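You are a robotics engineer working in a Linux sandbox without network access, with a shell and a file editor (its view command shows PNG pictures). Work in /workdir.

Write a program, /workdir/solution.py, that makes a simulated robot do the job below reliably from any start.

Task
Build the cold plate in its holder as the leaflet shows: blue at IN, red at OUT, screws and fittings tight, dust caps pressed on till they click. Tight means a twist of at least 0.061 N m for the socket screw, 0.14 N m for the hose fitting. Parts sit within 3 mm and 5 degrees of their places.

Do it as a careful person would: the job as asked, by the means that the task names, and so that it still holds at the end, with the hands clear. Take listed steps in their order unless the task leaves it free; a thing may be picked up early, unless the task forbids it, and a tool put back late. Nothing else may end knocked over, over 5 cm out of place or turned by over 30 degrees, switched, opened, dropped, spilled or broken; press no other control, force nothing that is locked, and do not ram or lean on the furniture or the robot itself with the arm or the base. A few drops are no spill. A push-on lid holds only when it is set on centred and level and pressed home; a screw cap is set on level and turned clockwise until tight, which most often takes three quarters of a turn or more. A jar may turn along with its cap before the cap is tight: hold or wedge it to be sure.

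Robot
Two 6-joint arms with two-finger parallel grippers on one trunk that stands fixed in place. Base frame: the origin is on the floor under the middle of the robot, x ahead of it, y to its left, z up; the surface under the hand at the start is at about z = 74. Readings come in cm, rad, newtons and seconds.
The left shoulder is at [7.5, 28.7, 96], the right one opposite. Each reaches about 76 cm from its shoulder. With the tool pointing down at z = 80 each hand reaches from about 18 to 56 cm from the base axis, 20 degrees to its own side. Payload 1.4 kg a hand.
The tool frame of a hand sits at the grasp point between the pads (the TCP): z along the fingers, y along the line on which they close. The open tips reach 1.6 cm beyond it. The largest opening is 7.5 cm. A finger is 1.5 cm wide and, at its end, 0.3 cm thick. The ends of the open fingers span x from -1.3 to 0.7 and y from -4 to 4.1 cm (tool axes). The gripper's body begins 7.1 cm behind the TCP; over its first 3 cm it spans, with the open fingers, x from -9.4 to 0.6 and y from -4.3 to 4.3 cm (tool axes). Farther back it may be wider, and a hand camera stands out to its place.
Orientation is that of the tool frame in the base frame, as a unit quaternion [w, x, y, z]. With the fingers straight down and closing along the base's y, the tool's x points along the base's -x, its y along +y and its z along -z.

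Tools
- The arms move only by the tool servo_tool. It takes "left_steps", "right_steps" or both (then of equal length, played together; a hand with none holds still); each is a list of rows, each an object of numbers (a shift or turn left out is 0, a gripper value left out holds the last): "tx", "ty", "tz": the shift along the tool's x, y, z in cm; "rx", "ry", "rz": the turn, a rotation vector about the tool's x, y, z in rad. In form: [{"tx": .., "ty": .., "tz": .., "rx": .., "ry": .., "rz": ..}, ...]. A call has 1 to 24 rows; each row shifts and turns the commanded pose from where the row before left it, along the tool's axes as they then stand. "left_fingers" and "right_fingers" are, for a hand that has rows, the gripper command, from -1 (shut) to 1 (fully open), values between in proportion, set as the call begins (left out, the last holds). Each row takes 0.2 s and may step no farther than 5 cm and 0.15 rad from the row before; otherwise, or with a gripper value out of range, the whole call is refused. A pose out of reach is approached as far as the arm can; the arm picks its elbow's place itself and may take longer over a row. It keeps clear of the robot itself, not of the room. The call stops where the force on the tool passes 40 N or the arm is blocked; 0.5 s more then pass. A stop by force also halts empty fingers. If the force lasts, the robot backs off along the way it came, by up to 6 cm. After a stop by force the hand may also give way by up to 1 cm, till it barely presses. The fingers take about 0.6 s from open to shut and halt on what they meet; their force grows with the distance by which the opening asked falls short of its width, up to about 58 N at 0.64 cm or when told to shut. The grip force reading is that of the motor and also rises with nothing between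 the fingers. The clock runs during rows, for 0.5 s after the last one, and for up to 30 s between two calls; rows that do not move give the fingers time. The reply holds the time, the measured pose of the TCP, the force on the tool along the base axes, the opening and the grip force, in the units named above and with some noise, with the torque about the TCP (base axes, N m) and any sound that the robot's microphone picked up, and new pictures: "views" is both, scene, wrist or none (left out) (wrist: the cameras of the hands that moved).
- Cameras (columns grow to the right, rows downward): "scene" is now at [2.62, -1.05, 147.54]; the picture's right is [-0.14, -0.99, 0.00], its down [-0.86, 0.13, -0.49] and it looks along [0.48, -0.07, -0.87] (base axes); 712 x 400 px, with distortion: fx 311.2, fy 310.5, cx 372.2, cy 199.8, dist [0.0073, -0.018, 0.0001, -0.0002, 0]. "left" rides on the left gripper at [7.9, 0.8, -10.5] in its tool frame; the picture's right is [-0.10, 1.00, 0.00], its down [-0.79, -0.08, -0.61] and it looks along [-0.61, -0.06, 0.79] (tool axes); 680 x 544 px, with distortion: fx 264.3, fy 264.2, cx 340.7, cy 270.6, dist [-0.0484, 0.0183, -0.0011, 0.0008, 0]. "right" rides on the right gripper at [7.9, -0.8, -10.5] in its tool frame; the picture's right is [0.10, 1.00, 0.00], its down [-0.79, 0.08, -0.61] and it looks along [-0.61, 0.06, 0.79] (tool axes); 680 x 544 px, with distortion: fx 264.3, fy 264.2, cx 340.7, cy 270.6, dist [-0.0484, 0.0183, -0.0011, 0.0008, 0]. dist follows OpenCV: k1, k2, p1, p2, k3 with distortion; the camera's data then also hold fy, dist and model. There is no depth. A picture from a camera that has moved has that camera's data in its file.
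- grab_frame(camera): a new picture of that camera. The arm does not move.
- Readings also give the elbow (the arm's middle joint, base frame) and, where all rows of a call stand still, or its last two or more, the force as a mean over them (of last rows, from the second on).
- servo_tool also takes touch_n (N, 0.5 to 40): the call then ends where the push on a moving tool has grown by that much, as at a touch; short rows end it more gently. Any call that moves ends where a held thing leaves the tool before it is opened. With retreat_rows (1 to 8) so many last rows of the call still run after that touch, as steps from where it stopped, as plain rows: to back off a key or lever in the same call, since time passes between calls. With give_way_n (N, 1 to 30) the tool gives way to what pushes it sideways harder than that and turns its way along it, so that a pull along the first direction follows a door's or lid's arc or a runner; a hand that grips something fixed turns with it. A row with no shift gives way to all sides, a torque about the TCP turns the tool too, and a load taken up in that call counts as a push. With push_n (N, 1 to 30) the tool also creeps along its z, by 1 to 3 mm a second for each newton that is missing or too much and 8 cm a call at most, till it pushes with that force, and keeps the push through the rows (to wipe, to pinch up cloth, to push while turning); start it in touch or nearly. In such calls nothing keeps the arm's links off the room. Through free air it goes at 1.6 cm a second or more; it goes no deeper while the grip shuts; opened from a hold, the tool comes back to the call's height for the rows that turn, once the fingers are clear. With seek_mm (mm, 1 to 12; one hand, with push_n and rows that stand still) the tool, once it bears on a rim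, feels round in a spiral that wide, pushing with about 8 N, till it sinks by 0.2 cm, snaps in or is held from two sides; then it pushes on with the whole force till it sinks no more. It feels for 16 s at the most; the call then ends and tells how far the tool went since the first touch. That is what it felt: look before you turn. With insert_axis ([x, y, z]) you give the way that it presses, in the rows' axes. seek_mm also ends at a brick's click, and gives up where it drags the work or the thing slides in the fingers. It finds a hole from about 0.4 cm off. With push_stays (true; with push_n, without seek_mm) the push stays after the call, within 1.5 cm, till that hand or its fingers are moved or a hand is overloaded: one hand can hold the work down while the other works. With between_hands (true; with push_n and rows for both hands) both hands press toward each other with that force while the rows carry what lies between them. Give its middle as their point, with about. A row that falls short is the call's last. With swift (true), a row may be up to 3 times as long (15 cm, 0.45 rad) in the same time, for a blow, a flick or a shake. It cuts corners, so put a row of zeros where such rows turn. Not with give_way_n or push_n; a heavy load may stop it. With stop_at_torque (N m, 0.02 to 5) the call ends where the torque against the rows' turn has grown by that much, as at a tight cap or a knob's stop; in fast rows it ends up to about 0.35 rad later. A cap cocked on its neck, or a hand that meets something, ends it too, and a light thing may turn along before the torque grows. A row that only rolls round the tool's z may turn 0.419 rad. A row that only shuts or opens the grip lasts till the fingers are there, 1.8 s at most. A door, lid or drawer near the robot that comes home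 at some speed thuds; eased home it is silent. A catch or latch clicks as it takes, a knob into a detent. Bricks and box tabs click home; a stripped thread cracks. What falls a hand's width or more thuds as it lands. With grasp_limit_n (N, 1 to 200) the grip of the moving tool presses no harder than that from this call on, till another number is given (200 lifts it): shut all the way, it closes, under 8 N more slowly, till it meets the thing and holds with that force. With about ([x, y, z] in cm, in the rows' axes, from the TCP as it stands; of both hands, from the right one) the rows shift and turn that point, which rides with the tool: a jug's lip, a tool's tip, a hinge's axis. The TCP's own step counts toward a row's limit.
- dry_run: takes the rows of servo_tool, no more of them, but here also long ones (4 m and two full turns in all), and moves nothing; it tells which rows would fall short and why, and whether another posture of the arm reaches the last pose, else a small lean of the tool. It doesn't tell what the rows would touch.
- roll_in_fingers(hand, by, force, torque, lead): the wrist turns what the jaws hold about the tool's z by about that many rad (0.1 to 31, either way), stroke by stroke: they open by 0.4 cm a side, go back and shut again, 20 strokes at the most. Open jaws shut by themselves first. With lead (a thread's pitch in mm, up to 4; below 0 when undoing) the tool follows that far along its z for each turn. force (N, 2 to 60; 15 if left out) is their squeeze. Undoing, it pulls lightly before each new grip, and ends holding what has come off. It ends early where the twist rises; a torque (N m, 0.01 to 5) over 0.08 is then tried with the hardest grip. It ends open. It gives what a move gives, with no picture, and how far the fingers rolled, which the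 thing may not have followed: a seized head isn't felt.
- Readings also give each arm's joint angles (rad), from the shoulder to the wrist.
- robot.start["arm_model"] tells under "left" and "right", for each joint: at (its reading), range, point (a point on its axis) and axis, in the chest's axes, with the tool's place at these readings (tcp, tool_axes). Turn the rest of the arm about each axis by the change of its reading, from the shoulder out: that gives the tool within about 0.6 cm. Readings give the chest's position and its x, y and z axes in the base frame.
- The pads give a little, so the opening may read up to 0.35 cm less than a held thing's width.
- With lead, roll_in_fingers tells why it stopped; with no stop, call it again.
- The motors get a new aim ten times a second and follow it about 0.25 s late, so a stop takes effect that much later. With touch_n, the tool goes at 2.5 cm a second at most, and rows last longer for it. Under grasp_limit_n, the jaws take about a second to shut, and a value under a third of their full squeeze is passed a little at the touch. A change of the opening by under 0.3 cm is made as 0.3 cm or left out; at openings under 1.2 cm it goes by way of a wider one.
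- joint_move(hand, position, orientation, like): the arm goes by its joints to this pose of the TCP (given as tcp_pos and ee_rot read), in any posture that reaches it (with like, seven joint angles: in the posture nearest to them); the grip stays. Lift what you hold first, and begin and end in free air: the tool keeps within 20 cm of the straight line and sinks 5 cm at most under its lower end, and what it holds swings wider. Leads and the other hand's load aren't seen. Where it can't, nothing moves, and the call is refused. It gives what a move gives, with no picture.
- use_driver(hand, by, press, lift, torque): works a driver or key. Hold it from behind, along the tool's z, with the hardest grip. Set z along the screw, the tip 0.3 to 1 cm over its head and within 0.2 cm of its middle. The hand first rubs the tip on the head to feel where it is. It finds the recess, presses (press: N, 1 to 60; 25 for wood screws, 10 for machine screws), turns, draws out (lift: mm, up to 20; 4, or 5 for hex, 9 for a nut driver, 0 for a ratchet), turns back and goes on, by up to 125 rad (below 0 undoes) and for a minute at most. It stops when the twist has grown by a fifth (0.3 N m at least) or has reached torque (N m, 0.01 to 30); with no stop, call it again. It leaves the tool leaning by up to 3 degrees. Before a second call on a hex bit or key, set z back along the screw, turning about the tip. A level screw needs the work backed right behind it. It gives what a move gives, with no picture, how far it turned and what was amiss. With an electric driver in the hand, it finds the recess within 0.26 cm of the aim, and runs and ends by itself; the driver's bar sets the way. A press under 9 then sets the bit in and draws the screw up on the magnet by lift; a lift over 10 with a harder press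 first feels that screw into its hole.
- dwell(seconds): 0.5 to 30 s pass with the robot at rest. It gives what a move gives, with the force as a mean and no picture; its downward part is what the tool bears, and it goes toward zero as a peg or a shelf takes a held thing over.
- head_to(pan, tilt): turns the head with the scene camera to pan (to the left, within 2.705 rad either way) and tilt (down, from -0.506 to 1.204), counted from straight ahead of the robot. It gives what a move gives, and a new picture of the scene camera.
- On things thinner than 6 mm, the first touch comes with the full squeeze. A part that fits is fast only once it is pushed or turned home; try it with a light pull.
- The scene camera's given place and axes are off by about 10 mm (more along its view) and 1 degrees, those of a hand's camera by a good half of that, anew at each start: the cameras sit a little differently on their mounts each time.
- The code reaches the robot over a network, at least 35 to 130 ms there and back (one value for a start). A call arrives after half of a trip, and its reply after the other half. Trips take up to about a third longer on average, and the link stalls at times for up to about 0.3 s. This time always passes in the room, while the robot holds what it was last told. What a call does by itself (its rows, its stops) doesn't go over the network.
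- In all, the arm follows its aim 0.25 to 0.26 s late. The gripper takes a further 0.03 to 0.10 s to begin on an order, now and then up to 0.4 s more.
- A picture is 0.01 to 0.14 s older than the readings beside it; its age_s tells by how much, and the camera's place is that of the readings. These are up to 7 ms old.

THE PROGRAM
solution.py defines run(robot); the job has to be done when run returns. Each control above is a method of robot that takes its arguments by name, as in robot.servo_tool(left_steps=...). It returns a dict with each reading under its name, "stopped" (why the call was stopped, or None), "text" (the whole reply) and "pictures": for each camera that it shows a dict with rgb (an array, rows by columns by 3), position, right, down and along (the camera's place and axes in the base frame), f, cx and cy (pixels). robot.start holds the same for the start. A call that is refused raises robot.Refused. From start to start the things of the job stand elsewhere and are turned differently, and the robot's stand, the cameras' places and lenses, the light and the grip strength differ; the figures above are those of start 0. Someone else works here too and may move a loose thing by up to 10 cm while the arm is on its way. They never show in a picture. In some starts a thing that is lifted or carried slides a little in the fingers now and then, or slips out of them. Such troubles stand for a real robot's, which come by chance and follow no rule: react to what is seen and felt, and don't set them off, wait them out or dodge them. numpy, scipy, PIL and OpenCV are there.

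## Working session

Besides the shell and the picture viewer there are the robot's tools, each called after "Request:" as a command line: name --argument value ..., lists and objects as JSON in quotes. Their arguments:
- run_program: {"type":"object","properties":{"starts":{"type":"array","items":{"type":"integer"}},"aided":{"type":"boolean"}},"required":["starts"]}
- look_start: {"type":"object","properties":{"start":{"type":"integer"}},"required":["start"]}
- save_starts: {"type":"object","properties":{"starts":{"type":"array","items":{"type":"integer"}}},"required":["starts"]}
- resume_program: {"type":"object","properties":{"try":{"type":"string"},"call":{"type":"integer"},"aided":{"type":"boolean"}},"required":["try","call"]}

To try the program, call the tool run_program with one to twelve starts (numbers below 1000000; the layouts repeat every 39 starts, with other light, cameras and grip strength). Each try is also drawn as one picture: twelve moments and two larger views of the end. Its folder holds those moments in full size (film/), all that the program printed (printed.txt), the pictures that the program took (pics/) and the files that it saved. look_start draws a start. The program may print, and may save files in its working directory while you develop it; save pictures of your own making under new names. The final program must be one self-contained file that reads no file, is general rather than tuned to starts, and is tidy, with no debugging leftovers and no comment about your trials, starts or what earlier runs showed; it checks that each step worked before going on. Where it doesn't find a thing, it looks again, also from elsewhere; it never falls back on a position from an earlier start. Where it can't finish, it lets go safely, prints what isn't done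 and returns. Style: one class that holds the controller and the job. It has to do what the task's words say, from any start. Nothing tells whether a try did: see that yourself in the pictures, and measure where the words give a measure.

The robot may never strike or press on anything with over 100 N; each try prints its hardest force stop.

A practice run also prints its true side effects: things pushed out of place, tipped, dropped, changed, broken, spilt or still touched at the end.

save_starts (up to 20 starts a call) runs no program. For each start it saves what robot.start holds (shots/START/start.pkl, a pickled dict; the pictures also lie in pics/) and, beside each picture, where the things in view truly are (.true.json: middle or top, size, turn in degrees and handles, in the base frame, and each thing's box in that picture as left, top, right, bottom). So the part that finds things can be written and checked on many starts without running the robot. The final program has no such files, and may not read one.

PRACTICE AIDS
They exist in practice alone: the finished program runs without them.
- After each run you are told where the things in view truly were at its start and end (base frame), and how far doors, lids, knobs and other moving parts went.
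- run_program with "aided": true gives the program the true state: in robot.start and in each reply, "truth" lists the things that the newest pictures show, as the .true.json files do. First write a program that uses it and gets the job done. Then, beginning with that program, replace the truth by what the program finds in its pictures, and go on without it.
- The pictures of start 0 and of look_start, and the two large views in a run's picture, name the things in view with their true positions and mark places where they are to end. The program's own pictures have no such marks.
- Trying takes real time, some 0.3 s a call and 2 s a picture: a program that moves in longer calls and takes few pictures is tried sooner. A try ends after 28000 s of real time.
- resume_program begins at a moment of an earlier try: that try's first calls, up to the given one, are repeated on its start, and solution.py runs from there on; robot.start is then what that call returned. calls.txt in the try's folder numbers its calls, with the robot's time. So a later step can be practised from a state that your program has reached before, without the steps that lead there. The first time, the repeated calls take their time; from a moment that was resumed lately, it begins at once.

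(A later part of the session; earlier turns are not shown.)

```bash
cd /workdir && cat dev/dev.py dev/full.py dev/sm.py dev/ol.sh dev/build.py; cat src/30_parts.py
```

```text
import pickle,os,time,traceback
np.set_printoptions(precision=2,suppress=True,linewidth=200)
rad=np.radians;T0=time.time()
def P(p,hd,ln): return pose(p,attitude(rad(hd),rad(ln)))
def fm(T):
    z=T[:3,2];return f"({T[0,3]:.2f},{T[1,3]:.2f},{T[2,3]:.2f}|y{np.degrees(yaw_of(T[:3,0])):.1f} t{np.degrees(np.arccos(np.clip(z[2],-1,1))):.1f}@{np.degrees(yaw_of(z)):.0f})"
KIND={'copper base plate':'base','skived fin insert':'fin','fibre gasket':'gasket','manifold block':'manifold','socket screw':'screw','hose fitting':'blue fitting','dust cap':'blue cap'}
class Dev(Assembler):
    def __init__(s,robot):
        s.n=0;s.saved=[];super().__init__(robot)
    def say(s,*a):
        with open('o.txt','a') as f: print(f'[{s.n}]',*a,file=f)
        with open('time.txt','a') as f: print(s.n,round(time.time()-T0),s.now.get('clock'),a[0] if a else '',file=f)
    def call(s,c,**k):
        if time.time()-T0>s.limit: raise TimeoutError
        o=super().call(c,**k);s.n+=1
        with open('t.txt','a') as f: print(f'[{s.n}]',c,{a:(len(b) if 'steps' in a else b) for a,b in k.items()},o.get('text','').replace('\n',' | '),file=f)
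        if o.get('stopped'): s.say('STOPPED',o['stopped'])
        x=[l for l in o.get('text','').split('\n') if not l.startswith(('left','right','stopped','chest','head pan','clock','taken','stops so'))]
        if x: s.say('TEXT',x,[k for k in o if not k.startswith(('left','right','chest','head pan','clock','text','stopped','pictures','truth'))])
        return o
    def keep(s,v,**k):
        d={a:b for a,b in vars(v).items() if a not in('image','slopes','hidden')}
        d.update(k,png=cv2.imencode('.png',np.clip(np.rint(v.image*200),0,255).astype(np.uint8))[1],mask=cv2.imencode('.png',v.hidden)[1],n=s.n,truth=s.now.get('truth'))
        os.makedirs('v',exist_ok=True);pickle.dump(d,open(f'v/{s.n}.pkl','wb'))
    def look(s,h):
        v=super().look(h);v.n=s.n;s.keep(v,hand=h,things=[(t.kind,t.T.copy()) for t in s.things]);return v
    def learn(s,h,v,fit,T):
        super().learn(h,v,fit,T)
        if s.verbose: s.say('learn',h,round(fit.score,2),fit.count,offset(T,fit.T)*[10,10,10,57,57,57])
    verbose=True;ev={}
    def trace(s,*a):pass
    def checkpoint(s,name):
        sh=[t.shape for t in s.things]
        s.workpiece=None
        for t in s.things:t.shape=None
        pickle.dump({k:v for k,v in vars(s).items() if k not in('robot','now','to_do')},open(f'ck_{s.n}.pkl','wb'));s.say('CHECKPOINT',name)
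        for t,x in zip(s.things,sh):t.shape=x
    def restore(s,f):
        vars(s).update(pickle.load(open(f,'rb')))
        for h,a in s.arms.items():
            vars(a).setdefault('tried',[])
            if len(a.errors)==52:a.errors=np.delete(a.errors,45);a.swing=s.motors(h)[0]-a.way[0];a.band[0]=.0075
        for t in s.things:
            t.shape=SHAPES.get(t.kind);d=dict(vars(t));vars(t).clear();vars(t).update({'mark':object(),'tries':0,**d})
        s.holder.fitted=True;s.prepared=1
    def truth_survey(s):
        for h in HANDS:s.park(h)
        o=s.call('head_to',pan=0.05,tilt=1.0);s.keep(make_view(o['pictures']['scene']),hand='scene');s.from_truth(o['truth'])
    def from_truth(s,truth):
        s.things=[]
        for t in truth:
            c=np.array(t['centre']);k=KIND.get(t['name']);y=rad(t['yaw'])
            if k=='gasket':
                H=c*[1,1,0]+[12,-18,74];s.holder=make_thing('holder',pose(H));s.things.append(s.holder);s.holder.fitted=True
                s.things.append(make_thing('fixture',pose(H),FIXTURES))
                s.things.append(make_thing('fixture',pose(H+(25,-23,0)),[block((9,21),26.5)]))
            if t['name']=='cold plate leaflet':s.things.append(make_thing('fixture',flat(*c[:2],74,y+np.pi/2)@pose((-9.65,0,0),rot(EY*.47)),[block((2,21),30,(2,0))]))
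            if k and SHAPES[k].profile:s.things.append(make_thing(k,lying(c,y,rad(t['tilt']),SHAPES[k].height)))
            elif k:s.things.append(make_thing(k,flat(*c[:2],t['foot_top_z'][0],y)))
        s.say([(t.kind,fm(t.T)) for t in s.things if t.shape])
def logged(name,f=lambda r:r):
    def g(s,*a,**k):
        n=s.n;r=getattr(Assembler,name)(s,*a,**k);s.say(name,f(s,r,n,*a));return r
    setattr(Dev,name,g)
U=np.array([10,10,10,57.3,57.3,57.3])
def fo(A,B): return ' '.join(f'{x:.1f}' for x in offset(A,B)*U)

def tru(s,t):
    c=middle(t);L=[x for x in s.now.get('truth') or [] if KIND.get(x['name'],'?').split()[-1]==t.kind.split()[-1]]
    if not L or s.F is None: return ''
    c=apply(s.F,c);x=min(L,key=lambda x:norm(x['centre']-c));return f"TRUE d{(x['centre']-c)*10} y{x['yaw']} t{x['tilt']} z{x['foot_top_z']}"
Dev.F=None;Dev.limit=7500;Dev.loose_only=False;Dev.verbose=False
def _fb(s):
    Assembler.find_bench(s);g=[t for t in s.now.get('truth') or [] if 'gasket' in t['name']]
    if g: s.F=pose(np.array(g[0]['centre'])*[1,1,0]+[12,-18,74])@inverse(s.holder.T)
    s.say('bench',[fm(t.T) for t in s.things if t.shape],s.F is not None and fo(s.holder.T,s.F@s.holder.T))
Dev.find_bench=_fb
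def _ex(s,*a):
    s.lastfit=r=Assembler.examine(s,*a);return r
Dev.examine=_ex
def _m(s,*a,**k):
    s.lastfit=r=Assembler.match(s,*a,**k);return r
Dev.match=_m
logged('calibrate',lambda s,r,n,h:f'{h} {len(s.arms[h].sightings)}')
logged('inspect',lambda s,r,n,t:f'{t.kind} {t.sure} {s.lastfit.score:.2f} s{s.lastfit.sign:.1f} {fm(t.T)} {tru(s,t)}')
logged('nudge',lambda s,r,n,t:f'{r} {t.kind} {fm(t.T)}')
logged('comb',lambda s,r,n:'')
logged('find',lambda s,r,n,t,v:f'{r} {s.lastfit.score:.2f} {fm(t.T)}')
logged('plan',lambda s,r,n,t,*a:f'{t.kind} {fm(t.T)} '+(f'{r[0].hand} way{r[0].way} lean{np.degrees(r[0].lean):.0f} m{r[0].merit:.2f} f{r[0].flaw:.1f} '+(f'VIA {fm(r[1])}' if r[1] is not None else '') if r[0] else 'NONE'))
logged('settle',lambda s,r,n,h,T,*a:f'{r} {s.n-n} calls {fo(T,s.tool(h))}')
logged('lower',lambda s,r,n,h,z,*a:f'{r-z:.2f} {s.n-n} calls')
logged('take',lambda s,r,n,t,p:f'{r} w{s.opening(p.hand)}')
logged('witness',lambda s,r,n,h,p:f'{r} {fm(s.tool(h))}')
logged('circle',lambda s,r,n,h,T,rr,F:f'{rr} {F} z{(s.tool(h)@s.arms[h].grasp)[2,3]:.2f} {s.now[h+"_wrist_force"]}')
logged('strokes',lambda s,r,n,t:f'{r[0]} {len(r[1])} {fm(r[1][0])}')
logged('press',lambda s,r,n,h,F:f'{s.n-n} {s.clicked}')
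logged('twisted',lambda s,r,n,h,t:f'{r} {s.now[h+"_ft_torque"][2]} b{np.median(t.twists):.3f} {t.turned:.1f} w{s.opening(h)} {fm(s.tool(h)@pose(PINCH))}')
logged('survey',lambda s,r,n,v,*a:f'{len(v)} views; missing {[k for k,c in PARTS.items() if len(s.known(k))<c]}')
_mis=misfit
def misfit(t,seat):
    r=_mis(t,seat);CUR.say('misfit',f'{r[0]:.2f} {r[1]:.2f}',fo(seat,t.T),tru(CUR,t));return r
def _se(s,t,seats):
    global fit_pose
    n=s.n;old=fit_pose;sc=[]
    def fp(*a,**k):
        f=old(*a,**k);sc.append(round(f.score,2));return f
    fit_pose=fp
    try: r=Assembler.check_seat(s,t,seats)
    finally: fit_pose=old
    if s.n>n: s.say('SEATED',t.kind,t.fitted,sc[-4:],tru(s,t))
    return r
Dev.check_seat=_se
def _cg(s,h,*v,**k):
    g=s.arms[h].grasp;r=Assembler.check_grasp(s,h,*v,**k);s.say('grasp',round(r,2),len(v),fo(g,s.arms[h].grasp),fm(s.arms[h].held.T),tru(s,s.arms[h].held));return r
Dev.check_grasp=_cg
def _in(s,kind,seat,ways=1):
    for t in s.assembly():
        if t.kind==kind and norm(t.T[:2,3]-seat[:2,3])<.6: return t
    t=Assembler.install(s,kind,seat,ways);s.checkpoint(kind);return t
Dev.install=_in
def _fa(s,t):
    if not getattr(t,'tight',0) and not s.loose_only:
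        Assembler.tighten(s,t);t.tight=1;s.checkpoint('tight')
Dev.tighten=_fa
def _pr(s):
    if not getattr(s,'prepared',0): Assembler.prepare(s);s.prepared=1;s.checkpoint('prepared')
Dev.prepare=_pr
import builtins;_print=builtins.print
def print(*a,**k):
    if 'file' in k or 'CUR' not in globals(): return _print(*a,**k)
    CUR.say('PRINT',*a)
def run(robot):
    global CUR
    CUR=s=Dev(robot)
    try: main(s)
    except Exception: s.say('CRASH',traceback.format_exc()[-900:])


logged('peck',lambda s,r,n,h,seat:f'{r} {s.n-n} calls {fo(seat,s.tool(h)@s.arms[h].grasp)}')
def _ra(s,h):
    a=s.arms[h];x=(a.aim-s.motors(h))*1000;g=a.sag*1000;T=s.tool(h);n=s.n;Assembler.reset_aim(s,h);s.say('RESET',h,s.n-n,x.astype(int),g.astype(int),fo(T,s.tool(h)))
Dev.reset_aim=_ra

def main(s):
    s.work();s.say('END',s.to_do)
# summary of a batch: python dev/sm.py NNN
import sys,glob,re
for d in sorted(glob.glob(f'/workdir/runs/{sys.argv[1]}_start*'),key=lambda d:int(d.split('start')[1])):
    st=int(d.split('start')[1]);L=open(d+'/o.txt').read().split('\n');tm=open(d+'/time.txt').read().strip().split('\n')[-1].split();out=''
    for i,l in enumerate(L):
        if not l.startswith('['):continue
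        n=l[1:l.index(']')];w=l.split()[1:]
        if w[0]=='plan':
            k=re.search(r'plan (.*?) \(',l).group(1);k={'fin':'f'}.get(k,k.split()[-1][0].upper());out+=f' {k}'+('>' if 'VIA' in l else '')+('NONE' if 'NONE' in l else '')
        elif w[0]=='take' and w[1]=='False':out+=f'-t{n}'
        elif w[0]=='SEATED' and ' False' in l:out+=f'-s{n}'
        elif w[0]=='inspect' and ' False' in l:out+='?'
        elif w[0]=='witness' and w[1]=='False':out+='-w'
        elif w[0]=='insert' and w[1]=='False':out+='-i'
        elif w[0]=='survey':out+=f' sv{n}'+l.split('missing ')[1].replace('[]','')
        elif w[0]=='strokes':out+=f' T{w[2]}'
        elif w[0]=='STOPPED':out+=f' X{n}' if 'left the tool' in l else f' STOP{n}'
        elif w[0]=='TEXT':out+=f' {re.sub("[^a-z ]","",l.split("TEXT")[1].split("]")[0]).replace("heard","").strip()[:20]}'
        elif w[0]=='PRINT':out+=f' [{n} {" ".join(w[2:]).replace("the ","")[:42]}]'
        elif w[0]=='CRASH':out+=f' CRASH{n} '+' '.join(x.strip() for x in L[-7:] if x.strip() and '^^' not in x)[-200 if 'TimeoutError' not in ''.join(L[-4:]) else -12:]
        elif w[0]=='END':out+=' DONE' if '[]' in l else ' FAIL'
    print(f'{st}/{st%39} {tm[0]}c {tm[1]}s:'+out[:int(sys.argv[2]) if len(sys.argv)>2 else 700])
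awk -F'[][]' -v a=$2 -v b=$3 '$2>=a && $2<=b' /workdir/runs/$1/o.txt | grep -vE "${4:-XXXX}" | sed 's/TRUE //; s/  */ /g' | cut -c1-${5:-135}
import sys,glob,symtable,builtins,re
s=''.join(open(f).read() for f in sorted(glob.glob('/workdir/src/*.py'))+sys.argv[1:])
compile(s,'solution.py','exec');top=symtable.symtable(s,'s','exec')
known={x.get_name() for x in top.get_symbols() if x.is_assigned() or x.is_imported() or x.is_namespace()}|set(dir(builtins))
def walk(t):
    for x in t.get_symbols():
        if x.is_global() and x.is_referenced() and x.get_name() not in known: print('UNDEFINED',x.get_name(),'in',t.get_name())
    for c in t.get_children():walk(c)
walk(top)
for m in set(re.findall(r'self\.(\w+)\(',s)):
    if f'def {m}(' not in s: print('NO METHOD',m)
open('/workdir/solution.py','w').write(s);print('built',s.count('\n'),'lines')
# ----------------------------------------------------------------------------------------------
# The things on the bench. Each has its origin in the middle of its underside and z up when fitted.
# ----------------------------------------------------------------------------------------------

PLATE = (5.6, 2.8)
HOLDER_HEIGHT, BASE_HEIGHT, GASKET_HEIGHT, MANIFOLD_HEIGHT, FIN_HEIGHT = 0.8, 0.75, 0.2, 1.6, 1.25
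POCKET_DEPTH, PIN_HEIGHT, SCREW_DEPTH, FITTING_DEPTH, CAP_SEAT = 0.25, 1.0, 1.85, 0.05, 1.5
SCREW_HOLES = ((4.8, 2.0), (-4.8, -2.0), (4.8, -2.0), (-4.8, 2.0))
RACKS = (((-5, -18), (1.7, 4.25), 1.15), ((-13, -18), (1.3, 5.8), 1.65))
PORTS = {"blue": -2.4, "red": 2.4}
TINTS = {"blue": BLUE, "red": RED}
HUES = {"blue": (200, 250), "red": (340, 370)}
PARTS = {"gasket": 1, "manifold": 1, "base": 1, "fin": 2, "blue fitting": 1, "red fitting": 1, "blue cap": 1, "red cap": 1,
         "screw": 4}


def finger_outline(opening):
    lines = (((0.57, 0.285, 1.4), (0.57, 0.726, -1.1), EY), ((0.57, 0.861, -1.5), (0.57, 2.197, -4.7), EY),
             ((-0.585, 0.008, 1.4), (-1.77, 0.012, 0.1), -EY), ((-1.77, 0.012, 0.1), (-3.12, 0.1, -1.4), -EY),
             ((-3.12, 0.1, -1.4), (-4.73, 0.218, -3.1), -EY), ((0.5, 0.05, 1.55), (0.5, 0.25, 1.55), EZ))
    return np.vstack([line_edge((a + EY * opening / 2) * mirror, (b + EY * opening / 2) * mirror, out * mirror, DARK, 0.08, 0)
                      for a, b, out in lines for mirror in ((1, 1, 1), (1, -1, 1))])


def gripper_hulls(opening):
    """Convex pieces of the gripper, as corner points in the tool frame."""
    cuts = ((1.55, -0.6, 0, 0.28), (0.1, -1.8, 0, 0.52), (-1.4, -3.15, 0.1, 0.85), (-3.1, -4.8, 0.2, 1.55),
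            (-5, -9.4, 0.2, 2.4), (-7.1, -9.4, 0, 3))
    hulls = [[(x, s * (opening / 2 + y), z) for z, back, inner, outer in pair for x in (back, 0.57) for y in (inner, outer)]
             for pair in itertools.pairwise(cuts) for s in (1, -1)]
    return hulls + [list(itertools.product((-9.4, 0.6), (-5, 5), (-6.3, -10)))]


def on_finger(x, z):
    """Tells for places in the tool frame if they lie within a finger's profile."""
    return (z < 1.7) & (x < 0.7) & (x > 0.85 * z - 2.1)


def holder_outline(eye):
    top = HOLDER_HEIGHT
    edges = [patch_edge((0, 0, top - 0.14), (5.23, 8.22), YELLOW), patch_edge((-4.31, 2.4, top), (0.615, 1.4), BLUE),
             patch_edge((-4.31, -2.4, top), (0.615, 1.4), RED)]
    return np.vstack(edges + [ring_edge((x, y, top + 0.18), 0.125, DARK, 8) for x in (4.5, -4.5) for y in (7.5, -7.5)])


def bench_outline(eye):
    """The holder together with the dark racks beside it, which still show where glare washes the holder out."""
    edges = [holder_outline(eye)]
    for centre, (x, y), height in RACKS:
        for n, a, b in list(sides((x, y)))[:2]:
            lift = np.r_[centre, height * ((eye[:2] - centre) @ n[:2] < x)]
            edges.append(line_edge(a + lift, b + lift, n, DARK, 0.15))
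    return np.vstack(edges)


def leaflet_outline(eye):
    """The board leans back from the front edge of its foot; the foot's other edges show from behind."""
    board = np.array([(-9.65, 21, 0), (-9.65, -21, 0), (4.4, -21, 26.3), (4.4, 21, 26.3)])
    edges = [line_edge(a, b, unit(a + b - 2 * board.mean(0)), BRIGHT if eye[0] < 0 else ANY, 1)
             for a, b in zip(board, np.roll(board, -1, 0))]
    foot = [line_edge(a, b, n, BRIGHT, 1) for n, a, b in sides((9.65, 21)) if n[0] >= 0]
    return np.vstack(edges if eye[0] < 0 else edges[1:] + foot)


def hole_edges(height, radius, tint):
    return [ring_edge((x, y, height), radius, tint, 12) for x, y in SCREW_HOLES]


def base_outline(eye):
    edges = [patch_edge(BASE_HEIGHT * EZ, PLATE, ANY)] + hole_edges(BASE_HEIGHT, 0.21, DARK)
    for x, (n, a, b) in itertools.product((2.1, -2.1), sides((1.62, 1.32))):
        centre = np.array([x, 0, BASE_HEIGHT])
        if unit(eye - centre) @ n < -0.4:
            edges.append(line_edge(a + centre, b + centre, n, DARK))
    return np.vstack(edges)


def fin_outline(eye):
    edges = [patch_edge(FIN_HEIGHT * EZ, (1.6, 1.3), ANY, 0.12)]
    for n, a, b in sides((1.6, 1.3)):
        if (eye - a) @ n > 0:
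            edges.append(line_edge(a + 0.03 * EZ, b + 0.03 * EZ, n, ANY))
< truncated lines 266-281 >
    top = MANIFOLD_HEIGHT
    edges = hole_edges(top, 0.25, DARK) + [ring_edge((x, 0, top), 0.19, DARK, 12) for x in (4.9, -4.9)]
    edges += [line_edge(a + top * EZ, b + top * EZ, n, ANY if (eye - a) @ n > 0 else DARK) for n, a, b in sides(PLATE)]
    for colour, x in PORTS.items():
        edges += [ring_edge((x, 0, top + 0.02), 1.52, TINTS[colour], 24), ring_edge((x, 0, top), 0.65, DARK),
                  ring_edge((x, 0, top + 0.02), 1.11, np.negative(TINTS[colour]), 24)]
    return np.vstack(edges)


def brightness(view, T, points):
    return sample(view.image, project(view, apply(T, points))).max(1)


def screw_telltale(view, T):
    """From -1 to 1, how well the picture bears out the way round that a screw lies: its head shines."""
    head, tip = (np.percentile(brightness(view, T, box_hulls([block((0.3, 0.3), z + 0.4, foot=z)], 0)[0]), 90) for z in (2.25, 0.1))
    return np.clip(3 * (head - tip) / (head + tip + 0.05), -1, 1)


def cap_telltale(view, T):
    """From -1 to 1, how well the picture bears out the way round that a cap lies: its mouth is dark."""
    facing = unit(apply(inverse(T), view.T[:3, 3]) - EZ)[2]
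    inner, rim = (np.median(brightness(view, T, ring_edge(2 * EZ * (facing > 0), r, ANY)[:, :3])) for r in (0.2, 0.56))
    return np.clip(8 * (inner / (rim + 0.01) - 0.8), -1, 1) * np.clip(2.5 * facing, -1, 1) ** 3


def fitting_telltale(tint, view, T):
    """From -1 to 1, how well the picture bears out the way that a fitting lies: its knurl is coloured all over."""
    thread, knurl, barb = SHAPES["blue fitting"].boxes
    points = box_hulls([knurl], -0.1)[0] * (0.8, 0.8, 1)
    points = points[~obstructed(apply(inverse(T), view.T[:3, 3]), points, [thread, barb])]
    colours = sample(view.image, project(view, apply(T, points)))
    return max(5 * np.mean(np.clip(4 * colours @ tint / (colours.max(1) + 0.1), 0, 1)) - 4.5, -1)


def block(half, height, centre=(0, 0), foot=0.0):
    return pose((*centre, (foot + height) / 2)), (*half, (height - foot) / 2)


def box_hulls(boxes, margin):
    lattice = np.array(list(itertools.product((1, 0.5, 0, -0.5, -1), repeat=3)))
    return [apply(frame, lattice * np.add(half, margin)) for frame, half in boxes]


HANDLING = {"telltale": None, "slants": (), "weight": 0, "drop": 0, "within": 0.06, "circles": (), "snug": False, "press": 0}


def flat_shape(outline, half, height, *extras, **handling):
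    return SimpleNamespace(outline=outline, half=half, height=height, profile=None, boxes=[block(half, height), *extras],
                           **{**HANDLING, **handling})


def turned_shape(*profile, marks=(), **handling):
    """Marks are rings that show from the top, each a height, a radius and a colour direction."""
    height = profile[-1][2]

    def outline(eye):
        rings = [ring_edge(z * EZ, radius, tint, 20) for z, radius, tint in marks if unit(eye - height * EZ)[2] > 0.5]
        return np.vstack([turned_outline(profile, eye)] + rings)
    rims = np.vstack([ring_edge(z * EZ, radius, ANY, 16)[:, :3] for row in profile for z, radius in (row[:2], row[2:4])])
    return SimpleNamespace(outline=outline, height=height, profile=profile, half=(max(row[1] for row in profile),) * 2, rims=rims,
                           boxes=[block((0.9 * max(r0, r1),) * 2, z1, foot=z0) for z0, r0, z1, r1, _ in profile],
                           **{**HANDLING, **handling})


# Handling: the weight and the squeeze (N); how high the fingertips are on the standing part; where along its axis they
# take the lying part, the best place first; its tilt and its middle's height at rest on its side, and where it
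# leans on something (slants).
# Mounting, as heights over the seat: where it is lined up (gate), where it is let go (drop) and how far
# off it may be seen to end (slack). Where it sticks it is worked in by circles of a radius and a force each.
# A snug one has to land right in its pocket instead. A push fit is pressed home with a force (press).
SHAPES = {
    "holder": flat_shape(holder_outline, (5.2, 8.2), HOLDER_HEIGHT,
                         *(block((0.55, 0.6), HOLDER_HEIGHT + 0.55, (x, y)) for x in (2.65, -2.65) for y in (5.4, -5.4))),
    "bench": flat_shape(bench_outline, (5.2, 8.2), HOLDER_HEIGHT),
    "leaflet": SimpleNamespace(outline=leaflet_outline, half=(9.65, 21), height=0, profile=None, telltale=None, boxes=[
        block((9.65, 21), 0.3), (pose((-2.6, 0, 13.2), rot(0.49 * EY)), (0.8, 21.5, 15.5)),
        (pose((1.6, 0, 8), rot(-0.4 * EY)), (4.5, 15, 13))]),
    "base": flat_shape(base_outline, PLATE, BASE_HEIGHT,
                       *(block((0.2, 0.2), BASE_HEIGHT + PIN_HEIGHT, (x, 0)) for x in (4.9, -4.9)),
                       hues=(10, 44), weight=4, squeeze=50, tips=0.08, gate=0.75, slack=0.35, circles=((0.2, 2), (0.4, 2))),
    "fin": flat_shape(fin_outline, (1.6, 1.3), FIN_HEIGHT, hues=(10, 44), squeeze=25, tips=0.42, gate=0.7, within=0.15,
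                      slack=0.15, snug=True, press=22),
    "gasket": flat_shape(gasket_outline, PLATE, GASKET_HEIGHT, hues=(100, 160), squeeze=6, tips=-0.3,
                         gate=1.15, drop=0.45, slack=0.35, circles=((0.1, 1), (0.2, 2))),
    "manifold": flat_shape(manifold_outline, PLATE, MANIFOLD_HEIGHT, hues=(200, 370), weight=1, squeeze=40, tips=0.3,
                           gate=1.0, slack=0.5, circles=((0.2, 2), (0.4, 2))),
    "screw": turned_shape((0, 0.17, 0.1, 0.25, ANY), (0.1, 0.25, 2.2, 0.25, ANY), (2.2, 0.425, 2.7, 0.425, ANY),
                          marks=((2.7, 0.41, BRIGHT), (2.7, 0.22, DARK)), hues=None, telltale=screw_telltale, squeeze=30,
                          tips=1.95, waists=(2.45, 1.4, 0.6), rest=1.49, side_height=0.33, gate=2.22, drop=1.25, slack=0.4),
    **{f"{colour} fitting": turned_shape((0, 0.62, 0.45, 0.62, ANY), (0.45, 1.09, 1.5, 1.09, tint), (1.5, 0.45, 3.2, 0.45, ANY),
                                         hues=HUES[colour], telltale=functools.partial(fitting_telltale, tint),
                                         squeeze=30, tips=1.9, waists=(2.75, 1.0),
                                         rest=math.pi / 2, side_height=1.09, slants=((1.97, 1.0), (1.2, 1.4), (0.8, 1.5)),
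                                         gate=0.45, drop=-0.1, slack=0.25, circles=((0.2, 1),))
       for colour, tint in TINTS.items()},
    **{f"{colour} cap": turned_shape((0, 0.7, 1.85, 0.7, tint), (1.85, 0.7, 2.0, 0.55, tint),
                                     marks=((1.85, 0.7, ANY), (2.0, 0.55, ANY)),
                                     hues=HUES[colour], telltale=cap_telltale, squeeze=15, tips=0.9, waists=(1.45,),
                                     rest=math.pi / 2, side_height=0.7, gate=1.95, drop=0.5, slack=0.15,
                                     circles=((0.1, 2), (0.2, 3), (0.3, 4)), press=30)
       for colour, tint in TINTS.items()},
}

# Threads: the twist that counts as tight (N m), the turns and the way down to there (cm), the width that the
# fingers turn it by, and how high over the manifold their tips stay.
THREADS = {"screw": SimpleNamespace(torque=0.061, turns=4.0, way=0.34, width=0.85, tips=0.1),
           **{f"{colour} fitting": SimpleNamespace(torque=0.14, turns=3.0, way=0.4, width=2.15, tips=0.25) for colour in TINTS}}

# What is bolted to the bench round the holder: the gasket's stand, two racks and the driver in its block.
FIXTURES = [block((3.3, 0.45), 1.7, (-12, y)) for y in (15, 21)] + [
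    box for centre, (x, y), height in (((-12, 18), (1.6, 4.5), 1.2), *RACKS, ((-3.5, -32), (1.9, 1.9), 13.6))
    for box in (block((x, y), height, centre), block((x, y + 1.3), 0.2, centre))]
RACK_HOLES = [(-13, -18 + y) for y in (-4.5, -1.5, 1.5, 4.5)] + [(-5, -16), (-5, -20)]
GASKET_STAND, BENCH_STEP = 1.7, 0.25
BENCH = np.stack(np.meshgrid(np.arange(-21, 24, BENCH_STEP), np.arange(-44, 52, BENCH_STEP), 0), -1)[:, :, 0]
# Of these things only some pieces have colours like a part's.
COLOURED = {"holder": [block((0.6, 3.8), 0.9, (-4.3, 0))], "fixtures": FIXTURES[-2:], "screw": [],
            "leaflet": SHAPES["leaflet"].boxes[1:2]}


def make_thing(kind, T, boxes=None):
    """A thing on the bench, sure once its pose is measured from near; the mark makes it equal to itself alone."""
    shape = SHAPES.get(kind)
    return SimpleNamespace(mark=object(), kind=kind, T=T, shape=shape, boxes=boxes or shape.boxes, fitted=False, sure=False,
                           tries=0, turned=0.0, twists=[0.05])


def middle(thing):
    return apply(thing.T, EZ * thing.shape.height / 2)


def body(thing):
    """Points all through a thing."""
    return apply(thing.T, np.vstack(box_hulls(thing.boxes, 0)))


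def standing(thing):
    return thing.T[2, 2] > 0.9


def misfit(thing, seat):
    """How far a part is beside its seat and how far over it, at its worst corner or along its axis."""
    shape = thing.shape
    points = np.outer((0.25, 0.6), EZ * shape.height) if shape.profile else corners(shape.half)
    gaps = apply(thing.T, points) - apply(seat, points)
    return norm(gaps[:, :2]).max(), gaps[:, 2].max()


def lying(centre, heading, tilt, height):
    """The pose of a turned part round that centre, its top tipped by tilt toward the heading."""
    return pose(centre, rot(EZ * heading) @ rot(EY * tilt)) @ pose(-EZ * height / 2)


def girth(shape, z):
    return 2 * next(radius for _, radius, top, _, _ in shape.profile if top > z)


def fouls(shape, hold, width):
    """Tells if the fingers, closing to that width, meet a wider section of a turned part."""
    x, y, z = apply(inverse(hold), shape.rims).T
    return np.any((np.abs(y) > width / 2 + 0.08) & on_finger(x, z))


def grip_pose(point, tip_height, heading, lean, aside=0.0, frame=np.eye(4)):
    """The tool pose with the fingers' lowest corner at that height and, over the point, the pads' middle or a place aside of it."""
    R = attitude(heading, lean)
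    pinch = R @ (np.clip(np.clip(0.6 * lean, -0.45, 0.35) + aside, -0.5, 0.45), 0, 1.25)
    drop = 1.55 * math.cos(lean) + 0.58 * abs(math.sin(lean))
    return frame @ pose((point[0] - pinch[0], point[1] - pinch[1], tip_height + drop), R)


def grip_ways(thing):
    """The ways to take a thing as it lies; the jaws square a skew one up. Those with a flaw will only do for laying it elsewhere."""
    T, shape, skews = thing.T, thing.shape, (0, 0.18, -0.18, 0.36, -0.36)
    level = T if shape.profile else flat(*T[:3, 3], yaw_of(T[:3, 0]))
    cant = T @ inverse(level) if T[2, 2] < 0.997 else np.eye(4)
    if not shape.profile:
        holds = [(T[:3, 3] + shift * level[:3, k], T[2, 3] + shape.tips, yaw_of(level[:3, k]), 0, 2 * half, 2 * abs(shift))
                 for k, half in enumerate(shape.half[::-1]) if half < 3 for shift in (0, 1.1, -1.1)]
    elif standing(thing):
        point, skews = apply(T, EZ * shape.waists[0]), (0,)
        holds = [(point, point[2] + shape.tips - shape.waists[0], heading, 0, girth(shape, shape.waists[0]), 0)
                 for heading in np.arange(-1.5, 1.6, 0.3)]
    else:
        along, skews = yaw_of(T[:3, 2]), skews + (0.6, -0.6)
        floor = T[2, 3] + min(z * T[2, 2] - r * norm(T[2, :2]) for row in shape.profile for z, r in (row[:2], row[2:4]))
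        holds = [(apply(T, EZ * z), along, 0, girth(shape, z), 0.2 * k) for k, z in enumerate(shape.waists)]
        holds += [(middle(thing), along + math.pi / 2, aside, shape.height, 0.6 + 3 * abs(aside)) for aside in (0, 0.5, -0.5)]
        holds = [(point, max(point[2] - depth, floor), heading, aside, width, flaw + 2 * (0.55 - depth))
                 for depth in (0.55, 0.2) for point, heading, aside, width, flaw in holds]
    return [SimpleNamespace(pose=functools.partial(grip_pose, point, tips, heading + back + skew, aside=aside, frame=cant),
                            hold=functools.partial(grip_pose, point, tips, heading + back, aside=aside, frame=inverse(level)),
                            width=width, flaw=flaw + abs(skew) * bool(shape.profile), skew=abs(skew))
            for point, tips, heading, aside, width, flaw in holds for back in (0, math.pi) for skew in skews]


def resting_poses(thing):
    """The poses in which a thing stays put on the table, at the base frame's origin."""
    shape = thing.shape
    if not shape.profile:
        return [pose(TABLE * EZ)]
    on_side = lying((TABLE + shape.side_height) * EZ, 0, shape.rest, shape.height)
    return [on_side] if thing.kind == "screw" or not standing(thing) else [pose(TABLE * EZ), on_side]


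def likely_poses(kind, spot, floor):
    """The poses, all ways round, in which a part may be found with its middle over a spot on the bench."""
    shape, (x, y) = SHAPES[kind], spot[:2]
    if not shape.profile:
        return [flat(x, y, z, turn) for z in [floor] + [TABLE + GASKET_STAND] * (kind == "gasket")
                for turn in np.arange(0, 6.28 if kind == "manifold" else 3.14, 0.131)]
    ways = [(shape.rest, shape.side_height), *shape.slants]
    return [pose((x, y, floor + 0.35))] + [lying((x, y, floor + z), turn, tilt, shape.height)
                                           for tilt, z in ways for turn in np.arange(0, 6.28, 0.2095)]


def awkward_poses(kind, spot, floor):
    """The poses, all ways round, of a part that leans on something or has sunk into it."""
    shape = SHAPES[kind]
    tips = np.outer((1, 2, 3, 4, 5, 8), EY * math.pi / 8) if shape.profile else np.kron(np.c_[[0.15, 0.3, 0.45]], (EX, EY))
    poses = [pose(0 * EZ, rot(tip)) @ pose(-EZ * shape.height / 2) for tip in tips]
    return [flat(*spot[:2], floor - sunk - body(make_thing(kind, T))[:, 2].min(), turn) @ T
            for T in poses for sunk in (0, 0.5) for turn in np.arange(0, 6.28, 0.2095 if shape.profile else 0.131)]


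def perched_poses(thing):
    """The poses in which a part may be left that is not quite in its seat: turned, tipped or raised a little."""
    if thing.shape.profile:
        return [thing.T @ pose(0.25 * EZ) @ turned_about(np.eye(4), 0.55 * thing.shape.height * EZ, rot(turn * EZ)[:, 0] * 0.14)
                for turn in np.arange(0, 6.2, 0.785)]
    tips = [(0 * EZ, rise) for rise in (0.25, 1.0)]
    tips += [(sign * axis * rise / half, min(rise, 0.5)) for axis, half in zip((EY, EX), thing.shape.half)
             for sign in (1, -1) for rise in (0.15, 0.35, 0.7, 1.15) if rise < 0.45 * half]
    return [thing.T @ flat(0, 0, rise, turn) @ pose(0 * EZ, rot(tip)) for tip, rise in tips for turn in np.arange(-0.3, 0.31, 0.1)]


def handover(shape, seat):
    """The pose in which the fingers part with a thing that is meant for that seat."""
    return seat if shape.press else shifted(seat, shape.drop * EZ)


def squared_up(thing, grasp):
    """The pose that a thing takes in the tool frame as the jaws close on it from that one."""
    across = grasp[1, :3] * (1, 1, 0) if thing.shape.profile and abs(grasp[1, 2]) < 0.7 else np.round(grasp[1, :3])
    grasp = turned_about(grasp, PINCH, np.cross(grasp[:3, :3] @ unit(across), EY))
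    return shifted(grasp, -EY * apply(grasp, EZ * thing.shape.height / 2))
```

```bash
cd /workdir && for d in runs/04[5-9]_* runs/050*; do echo $d $(ls $d | wc -l) $(ls $d/v 2>/dev/null | wc -l); done | tail -30; du -sh runs shots; df -h . | tail -1; nproc; free -g | head -2; cat dev/o2.py; cat src/20_vision.py
```

```text
runs/045_start115 21 236
runs/045_start120 25 259
runs/045_start131 25 210
runs/045_start78 25 220
runs/045_start80 26 308
runs/045_start81 23 283
runs/045_start86 25 232
runs/045_start88 17 327
runs/045_start89 24 276
runs/046_start103 12 194
runs/046_start106 11 186
runs/046_start131 12 187
runs/046_start80 11 178
runs/046_start81 12 169
runs/046_start86 12 197
runs/047_start106 7 0
runs/048_start104 12 177
runs/048_start114 28 298
runs/048_start119 28 241
runs/048_start127 28 272
runs/048_start145 25 239
runs/048_start154 22 388
runs/048_start82 28 308
runs/048_start83 9 114
runs/048_start84 28 362
runs/048_start93 27 340
runs/048_start95 28 286
runs/048_start97 15 186
runs/049_start104 8 85
runs/050_start104 1 0
7.2G	runs
175M	shots
/dev/vda        252G  8.9G   73G  11% /
2
               total        used        free      shared  buff/cache   available
Mem:               3           0           3           0           0           3
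# offline helpers v2
import sys,glob,pickle,os,time
_o=open('/workdir/dev/off.py').read()
for _f in sorted(glob.glob('/workdir/src/*.py'))+['/workdir/dev/dev.py']: globals().setdefault('_s',[]).append(open(_f).read())
exec(''.join(_s))
exec(_o[_o.index('def proj'):].replace("exec(open('/workdir/src/20_vision.py').read())",''))
def lv(f):
    d=pickle.load(open(f,'rb'));rgb=cv2.imdecode(d['png'],1)
    v=make_view(dict(rgb=rgb,f=d['f'][0],fy=d['f'][1],cx=d['c'][0],cy=d['c'][1],dist=d['dist']),d['T']);vars(v).update(d);v.rgb=rgb;v.hidden=cv2.imdecode(d['mask'],0);return v
def vfiles(run): return sorted(glob.glob(f'/workdir/runs/{run}/v/*.pkl'),key=lambda f:(os.path.dirname(f),int(os.path.basename(f)[:-4])))
def meta(f): return pickle.load(open(f,'rb'))
def label(im,t): cv2.putText(im,str(t),(2,12),0,.42,(255,0,255));return im
def survey_files(d): return [f"{d}/v/{l.split(']')[0][1:]}.pkl" for l in open(d+'/o.txt') if 'SURVEY' in l]
def crop(v,c,r=2.2,px=300,things=(),gamma=.75):
    """square crop of +-r cm round world point c, with outlines [(kind,T)]"""
    u=project(v,np.array(c));h=r*v.f[0]/((c-v.T[:3,3])@v.T[:3,2]);sc=px/2/h
    M=np.array([[sc,0,px/2-sc*u[0]],[0,sc,px/2-sc*u[1]]]);im=cv2.warpAffine(v.rgb[...,::-1],M,(px,px),flags=cv2.INTER_CUBIC);im=(255*(im/255.)**gamma).astype(np.uint8)
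    for k,T in things:
        e=SHAPES[k].outline(apply(inverse(T),v.T[:3,3]));uv=project(v,apply(T,e[:,:3]));_,s,cc,seen=measure_edges(v,T,e,2)
        good=np.zeros(len(e),int);good[seen]=1+((np.abs(s)<.8)&(cc>.04))
        for p,g in zip(uv,good): cv2.circle(im,tuple(int(x) for x in np.clip(M@np.r_[p,1],-999,999)*16),14,[(255,255,0),(255,0,255),(0,255,0)][g],-1,cv2.LINE_AA,4)
    return im
def V(run,n): return lv(f'/workdir/runs/{run}/v/{n}.pkl')
def offline(run,ck,n=None):
    """Dev at a checkpoint, with the readings of call n"""
    import re,ast
    global CUR
    CUR=s=Dev(SimpleNamespace(start=pickle.load(open('/workdir/shots/0/start.pkl','rb'))));s.say=lambda *a:None
    s.restore(f'/workdir/runs/{run}/ck_{ck}.pkl')
    for l in open(f'/workdir/runs/{run}/t.txt'):
        if int(l[1:l.index(']')])>(n or ck):break
        for k,x in re.findall(r'\| ((?:left|right)_[^:]*): ([^|]*)',l):
            try:s.now[k]=ast.literal_eval(x.strip())
            except Exception:pass
    return s
print=_print
def show(items,kind,r=3,px=300,cols=4,near=None,f='/tmp/a.png'):
    """items: [(run,n)]; crops round the thing of that kind nearest to the tool (or near)"""
    ims=[]
    for run,n in items:
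        v=V(run,n);c=apply(v.tool,PINCH) if near is None else (v.things[0][1][:3,3] if isinstance(near,str) else np.array(near))
        k,T=min([(k,T) for k,T in v.things if kind in k],key=lambda x:norm(x[1][:3,3]-c))
        ims.append(label(crop(v,apply(T,EZ*SHAPES[k].height/2),r,px,[(k,T)]),f'{run[9:]} {n}'))
    tile(ims,cols,f)
# ----------------------------------------------------------------------------------------------
# Cameras, and fitting the edges of a known shape to pictures
# ----------------------------------------------------------------------------------------------

# Colour directions in which the inside of an edge differs from its outside; ANY takes any change.
ANY = (0.0, 0.0, 0.0)
DARK = (-0.58, -0.58, -0.58)
BRIGHT = (0.58, 0.58, 0.58)
YELLOW = (0.7, 0.7, -1.0)
RED = (1.0, -1.0, 0.0)
BLUE = (-1.0, 0.0, 1.0)
GREEN = (-1.0, 1.0, 0.0)
BORDER = 80
RESTING = (0.5, 0.5, 0.1, 0.015, 0.015, 0.2)


def make_view(picture, T=None):
    """A picture made ready for measuring, taken from pose T or else from where its data say."""
    if T is None:
        T = pose(picture["position"], rot(rotvec(np.array([picture[k] for k in ("right", "down", "along")]).T)))
    image = np.asarray(picture["rgb"], np.float32) / 200
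    smooth = cv2.GaussianBlur(image, (0, 0), 0.8)
    slopes = [np.pad(cv2.Sobel(smooth, -1, dx, 1 - dx, scale=0.35), ((BORDER,) * 2, (BORDER,) * 2, (0, 0)))
              for dx in (1, 0)]
    hidden = np.pad(np.zeros(np.subtract(image.shape[:2], 8), np.uint8), 4, constant_values=255)
    return SimpleNamespace(T=T, image=image, slopes=slopes, hidden=hidden, f=np.array([picture["f"], picture["fy"]]),
                           c=np.array([picture["cx"], picture["cy"]]), dist=np.array(picture["dist"], float))


def project(view, points):
    X = (np.asarray(points, float) - view.T[:3, 3]) @ view.T[:3, :3]
    depth = np.maximum(X[..., 2], 1e-3)
    x, y = X[..., 0] / depth, X[..., 1] / depth
    k1, k2, p1, p2, _ = view.dist
    r = np.minimum(x * x + y * y, 3.2)
    gain = 1 + r * (k1 + r * k2)
    u = x * gain + 2 * p1 * x * y + p2 * (r + 2 * x * x)
    v = y * gain + 2 * p2 * x * y + p1 * (r + 2 * y * y)
    return np.clip(np.stack([u, v], -1) * view.f + view.c, -9999, 9999)


def rays(view, pixels):
    K = np.array([[view.f[0], 0, view.c[0]], [0, view.f[1], view.c[1]], [0, 0, 1]])
    xy = cv2.undistortPoints(np.asarray(pixels, float).reshape(-1, 1, 2), K, view.dist)[:, 0]
    return unit(np.c_[xy, np.ones(len(xy))] @ view.T[:3, :3].T)


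def sample(image, pixels, outside=0):
    pixels = np.asarray(pixels, np.float32)
    if not pixels.size:
        return np.zeros(pixels.shape[:-1] + image.shape[2:])
    grid = pixels if pixels.ndim == 3 else pixels[None]
    values = cv2.remap(image, grid[..., 0], grid[..., 1], cv2.INTER_LINEAR, borderValue=(outside,) * 3)
    return values if pixels.ndim == 3 else values[0]


def colour_cue(image, hues):
    """How much each pixel shows a hue of that range (degrees); with no range, how sharply the grey changes there."""
    hue, saturation, value = cv2.split(cv2.cvtColor(cv2.GaussianBlur(image, (0, 0), 0.8), cv2.COLOR_RGB2HSV))
    vivid = np.clip((saturation * value / (value + 0.1) - 0.08) / 0.2, 0, 1)
    if hues:
        return vivid * ((hue - hues[0]) % 360 < hues[1] - hues[0])
    relief = cv2.morphologyEx(value, cv2.MORPH_GRADIENT, np.ones((5, 5)))
    return np.clip((relief - 0.08) / 0.25, 0, 1) * (1 - cv2.dilate(vivid, np.ones((7, 7))))


def edge(points, tangents, outward, tint):
    """Edge samples, one a row: place, direction, a vector toward the outside, colour direction."""
    return np.hstack(np.broadcast_arrays(points, tangents, outward, np.asarray(tint, float)))


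def line_edge(a, b, outward, tint, spacing=0.2, trim=0.12):
    a, b = np.asarray(a, float), np.asarray(b, float)
    length = norm(b - a)
    count = max(1, round((length - 2 * trim) / spacing))
    along = trim + (np.arange(count) + 0.5) / count * (length - 2 * trim)
    return edge(a + along[:, None] * unit(b - a), unit(b - a), outward, tint)


def ring_edge(centre, radius, tint, count=16):
    angles = (np.arange(count) + 0.5) * 2 * math.pi / count
    out = np.c_[np.cos(angles), np.sin(angles), np.zeros(count)]
    return edge(np.asarray(centre, float) + radius * out, np.cross(EZ, out), out, tint)


def corners(half):
    return [np.array([a * half[0], b * half[1], 0]) for a in (1, -1) for b in (1, -1)]


def sides(half):
    """The four sides of a rectangle: outward direction and both ends."""
    for n, t, a, b in ((EX, EY, *half), (-EX, EY, *half), (EY, EX, *half[::-1]), (-EY, EX, *half[::-1])):
        yield n, n * a - t * b, n * a + t * b


def patch_edge(centre, half, tint, spacing=0.2):
    return np.vstack([line_edge(a + centre, b + centre, n, tint, spacing) for n, a, b in sides(half)])


def edges_in_picture(view, T, edges):
    """Each edge sample's place, pixel, directions along and outward, and outward pixels per cm of shift."""
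    R = T[:3, :3]
    points = apply(T, edges[:, :3])
    across = unit(np.cross(points - view.T[:3, 3], edges[:, 3:6] @ R.T))
    across *= np.sign(np.sum(across * (edges[:, 6:9] @ R.T), 1))[:, None]
    pixels = project(view, points)
    along = unit(project(view, points + 0.01 * edges[:, 3:6] @ R.T) - pixels)
    normal = along[:, ::-1] * (1, -1)
    gain = np.sum(normal * (project(view, points + 0.01 * across) - pixels), 1, keepdims=True) / 0.01
    return points, pixels, along, normal * np.sign(gain), across * np.abs(gain)


def measure_edges(view, T, edges, reach):
    """Looks across each projected edge sample for the picture's edge.

    Gives the samples' pixel shifts per step of the pose, the shifts found, and the edges' contrast.
    """
    points, pixels, along, normal, slope = edges_in_picture(view, T, edges)
    seen = sample(view.hidden, pixels, 255) == 0
    if not seen.any():
        return np.zeros((0, 6)), np.zeros(0), np.zeros(0), seen
    rows = np.hstack([slope, np.cross(points - T[:3, 3], slope)])[seen]
    steps = np.arange(-2 * reach - 3, 2 * reach + 4) / 2
    strip = pixels[seen, None] + normal[seen, None] * steps[:, None]
    profile = sum(sample(view.image, strip + k * along[seen, None]) for k in (-1, 0, 1)) / 3
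    change = profile[:, :-4] - profile[:, 4:]
    tint = edges[seen, None, 9:]
    contrast = np.where(np.any(tint, 2), np.sum(change * tint, 2), norm(change))
    before, here, after = contrast[:, :-2], contrast[:, 1:-1], contrast[:, 2:]
    steps = steps[3:-3]
    peaks = np.where((here >= before) & (here > after), np.maximum(here, 0), 0)
    best = (np.arange(len(rows)), np.argmax(peaks * np.exp(-(steps / reach) ** 2), 1))
    curve = np.minimum(before[best] - 2 * here[best] + after[best], -1e-6)
    shift = steps[best[1]] + np.clip(0.25 * (before[best] - after[best]) / curve, -0.25, 0.25)
    return rows, shift, peaks[best], seen


def fit_pose(views, T, outline, spread, reaches=(6, 3, 2), basis=np.eye(6)):
    """Refines pose T of a shape against the views.

    outline(eye) gives the shape's edges as seen from a point in its own frame. The pose may change
    along the columns of basis, by about spread each.
    """
    start, belief = T, np.diag(1 / np.square(spread))
    reduce = np.linalg.pinv(basis)
    for reach in reaches:
        found = [measure_edges(v, T, outline(apply(inverse(T), v.T[:3, 3])), reach) for v in views]
        rows, shift, contrast = (np.concatenate([f[k] for f in found]) for k in range(3))
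        rows, trust = rows @ basis, np.clip(contrast / 0.1 - 0.15, 0, 1)
        moved, step = reduce @ offset(start, T), np.zeros(basis.shape[1])
        for scale in np.geomspace(reach, max(0.5, reach / 6), 5):
            weight = trust / (1 + ((shift - rows @ step) / scale) ** 2) ** 2 / max(3 * scale, 2) ** 2
            info = rows.T @ (rows * weight[:, None])
            step = np.linalg.solve(info + belief, rows.T @ (weight * shift) - belief @ moved)
        T = nudged(T, basis @ step)
    match = trust * np.exp(-0.5 * ((shift - rows @ step) / 0.8) ** 2)
    return SimpleNamespace(T=T, info=info, count=len(match), score=float(match.sum() / max(len(match), 25)))


def sweep(view, guesses, outline, radius):
    """Slides the outline of each guessed pose over the picture, by up to radius cm.

    Gives pairs of a guess and the pose it slid to, the best match first.
    """
    eye, matches = view.T[:3, 3], []
    for T in guesses:
        depth = (T[:3, 3] - eye) @ view.T[:3, 2]
        edges = outline(apply(inverse(T), eye))
        edges = edges[::len(edges) // 120 + 1]
        _, pixels, _, normal, _ = edges_in_picture(view, T, edges)
        seen = sample(view.hidden, pixels, 255) == 0
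        if depth < 3 or seen.sum() < 6:
            continue
        reach = min(int(radius * view.f[0] / depth) + 1, BORDER)
        total = np.zeros((2 * reach + 1, 2 * reach + 1), np.float32)
        for (u, v), n, tint in zip(np.rint(pixels[seen]).astype(int) + BORDER, normal[seen].tolist(), edges[seen, 9:]):
            window = np.s_[v - reach:v + reach + 1, u - reach:u + reach + 1]
            change = view.slopes[0][window] * -n[0] - view.slopes[1][window] * n[1]
            contrast = np.maximum(change @ tint.astype(np.float32), 0) if tint.any() else norm(change)
            total += contrast / (contrast + 0.15)
        _, best, _, (u, v) = cv2.minMaxLoc(total)
        shift = view.T[:3, :2] @ ((u - reach, v - reach) / view.f) * depth
        matches.append((best / (seen.sum() + 8), T, shifted(T, shift)))
    return [match[1:] for match in sorted(matches, key=lambda match: -match[0])]


def scan(views, T, outline, shifts):
    """How well a shape's edges show in the views, from 0 to 1, for each shift of the pose T."""
    total, count = 0, 20
    for view in views:
        edges = outline(apply(inverse(T), view.T[:3, 3]))
        edges = edges[::len(edges) // 120 + 1]
        points, _, _, normal, _ = edges_in_picture(view, T, edges)
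        pixels = project(view, points + shifts[:, None])
        change = -sum(sample(slope, pixels + BORDER) * n[:, None] for slope, n in zip(view.slopes, normal.T))
        contrast = np.where(edges[:, 9:].any(1), np.maximum(np.sum(change * edges[:, 9:], 2), 0), norm(change))
        seen = sample(view.hidden, pixels, 255) == 0
        total, count = total + np.sum(seen * contrast / (contrast + 0.15), 1), count + seen.sum(1)
    return total / count


def on_level(eye, point, height):
    """Where the line from the eye through the point is at that height."""
    return eye + (point - eye) * ((height - eye[2]) / (point[..., 2:] - eye[2]))


def credit(fit):
    """How much speaks for a fit: its edges, and the sign that tells which way round the part is."""
    return fit.score + 0.2 * fit.sign


def best_fit(views, guesses, shape, radius, spread, basis=np.eye(6), outline_at=None):
    """The best fit of a shape to the views, from guesses that may be so many cm off along the level.

    outline_at(T) gives the shape's outline less what is hidden at that pose.
    """
    fits = [SimpleNamespace(T=guesses[0], score=0.0, count=0, sign=0.0)]
    for view in views:
        for guess, T in sweep(view, guesses, shape.outline, radius)[:6]:
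            centre, level = (apply(S, EZ * shape.height / 2) for S in (T, guess))
            if unit(centre - view.T[:3, 3])[2] < -0.5:
                T = shifted(T, on_level(view.T[:3, 3], centre, level[2]) - centre)
            outline = outline_at(T) if outline_at else shape.outline
            fit = fit_pose(views, T, outline, spread, (6, 3, 2, 2), basis)
            if len(views) > 1:
                singles = [fit_pose([v], fit.T, outline, (0.07,) * 3, (3, 2), np.eye(6)[:, :3]) for v in views]
                fit.score = sum(one.score * one.count for one in singles) / max(sum(one.count for one in singles), 1)
            unhidden = sum(len(shape.outline(apply(inverse(T), v.T[:3, 3]))) for v in views)
            fit.score *= min(2.5 * fit.count / max(unhidden, 25), 1)
            fit.sign = np.mean([shape.telltale(v, fit.T) for v in views]) if shape.telltale else 0.0
            fits.append(fit)
    return max(fits, key=credit)


def turned_outline(profile, eye, spacing=0.1):
    """Visible edges of a body of revolution about z; a profile row is z0, r0, z1, r1, colour direction."""
    bearing, distance = yaw_of(eye), max(math.hypot(eye[0], eye[1]), 1e-6)
    edges = []
    for k, (z0, r0, z1, r1, tint) in enumerate(profile):
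        grazing = (r0 + (r1 - r0) * (eye[2] - z0) / (z1 - z0)) / distance
        for sign in (1, -1) if abs(grazing) < 0.95 else ():
            out = rot(EZ * (bearing + sign * math.acos(grazing)))[:, 0]
            edges.append(line_edge(r0 * out + z0 * EZ, r1 * out + z1 * EZ, out, tint, spacing, 0.04))
        for z, r, end in ((z0, r0, -1), (z1, r1, 1)):
            if 0 <= k + end < len(profile) and profile[k + end][2 - end] > r - 0.1:
                continue
            rim = ring_edge(z * EZ, r, tint, 24)
            wall_shows = rim[:, 6:8] @ eye[:2] / distance > grazing
            edges.append(rim[wall_shows != (end * (eye[2] - z) > 0)])
    edges = np.vstack(edges)
    path = edges[:, None, :3] + unit(eye - edges[:, None, :3]) * np.arange(0.1, 3, 0.1)[:, None]
    heights = np.ravel([(row[0] + 0.01, row[2] - 0.01) for row in profile])
    radii = np.interp(path[..., 2], heights, np.ravel([(row[1], row[3]) for row in profile]), 0, 0)
    return edges[np.all(norm(path[..., :2]) > radii - 0.02, 1)]
```

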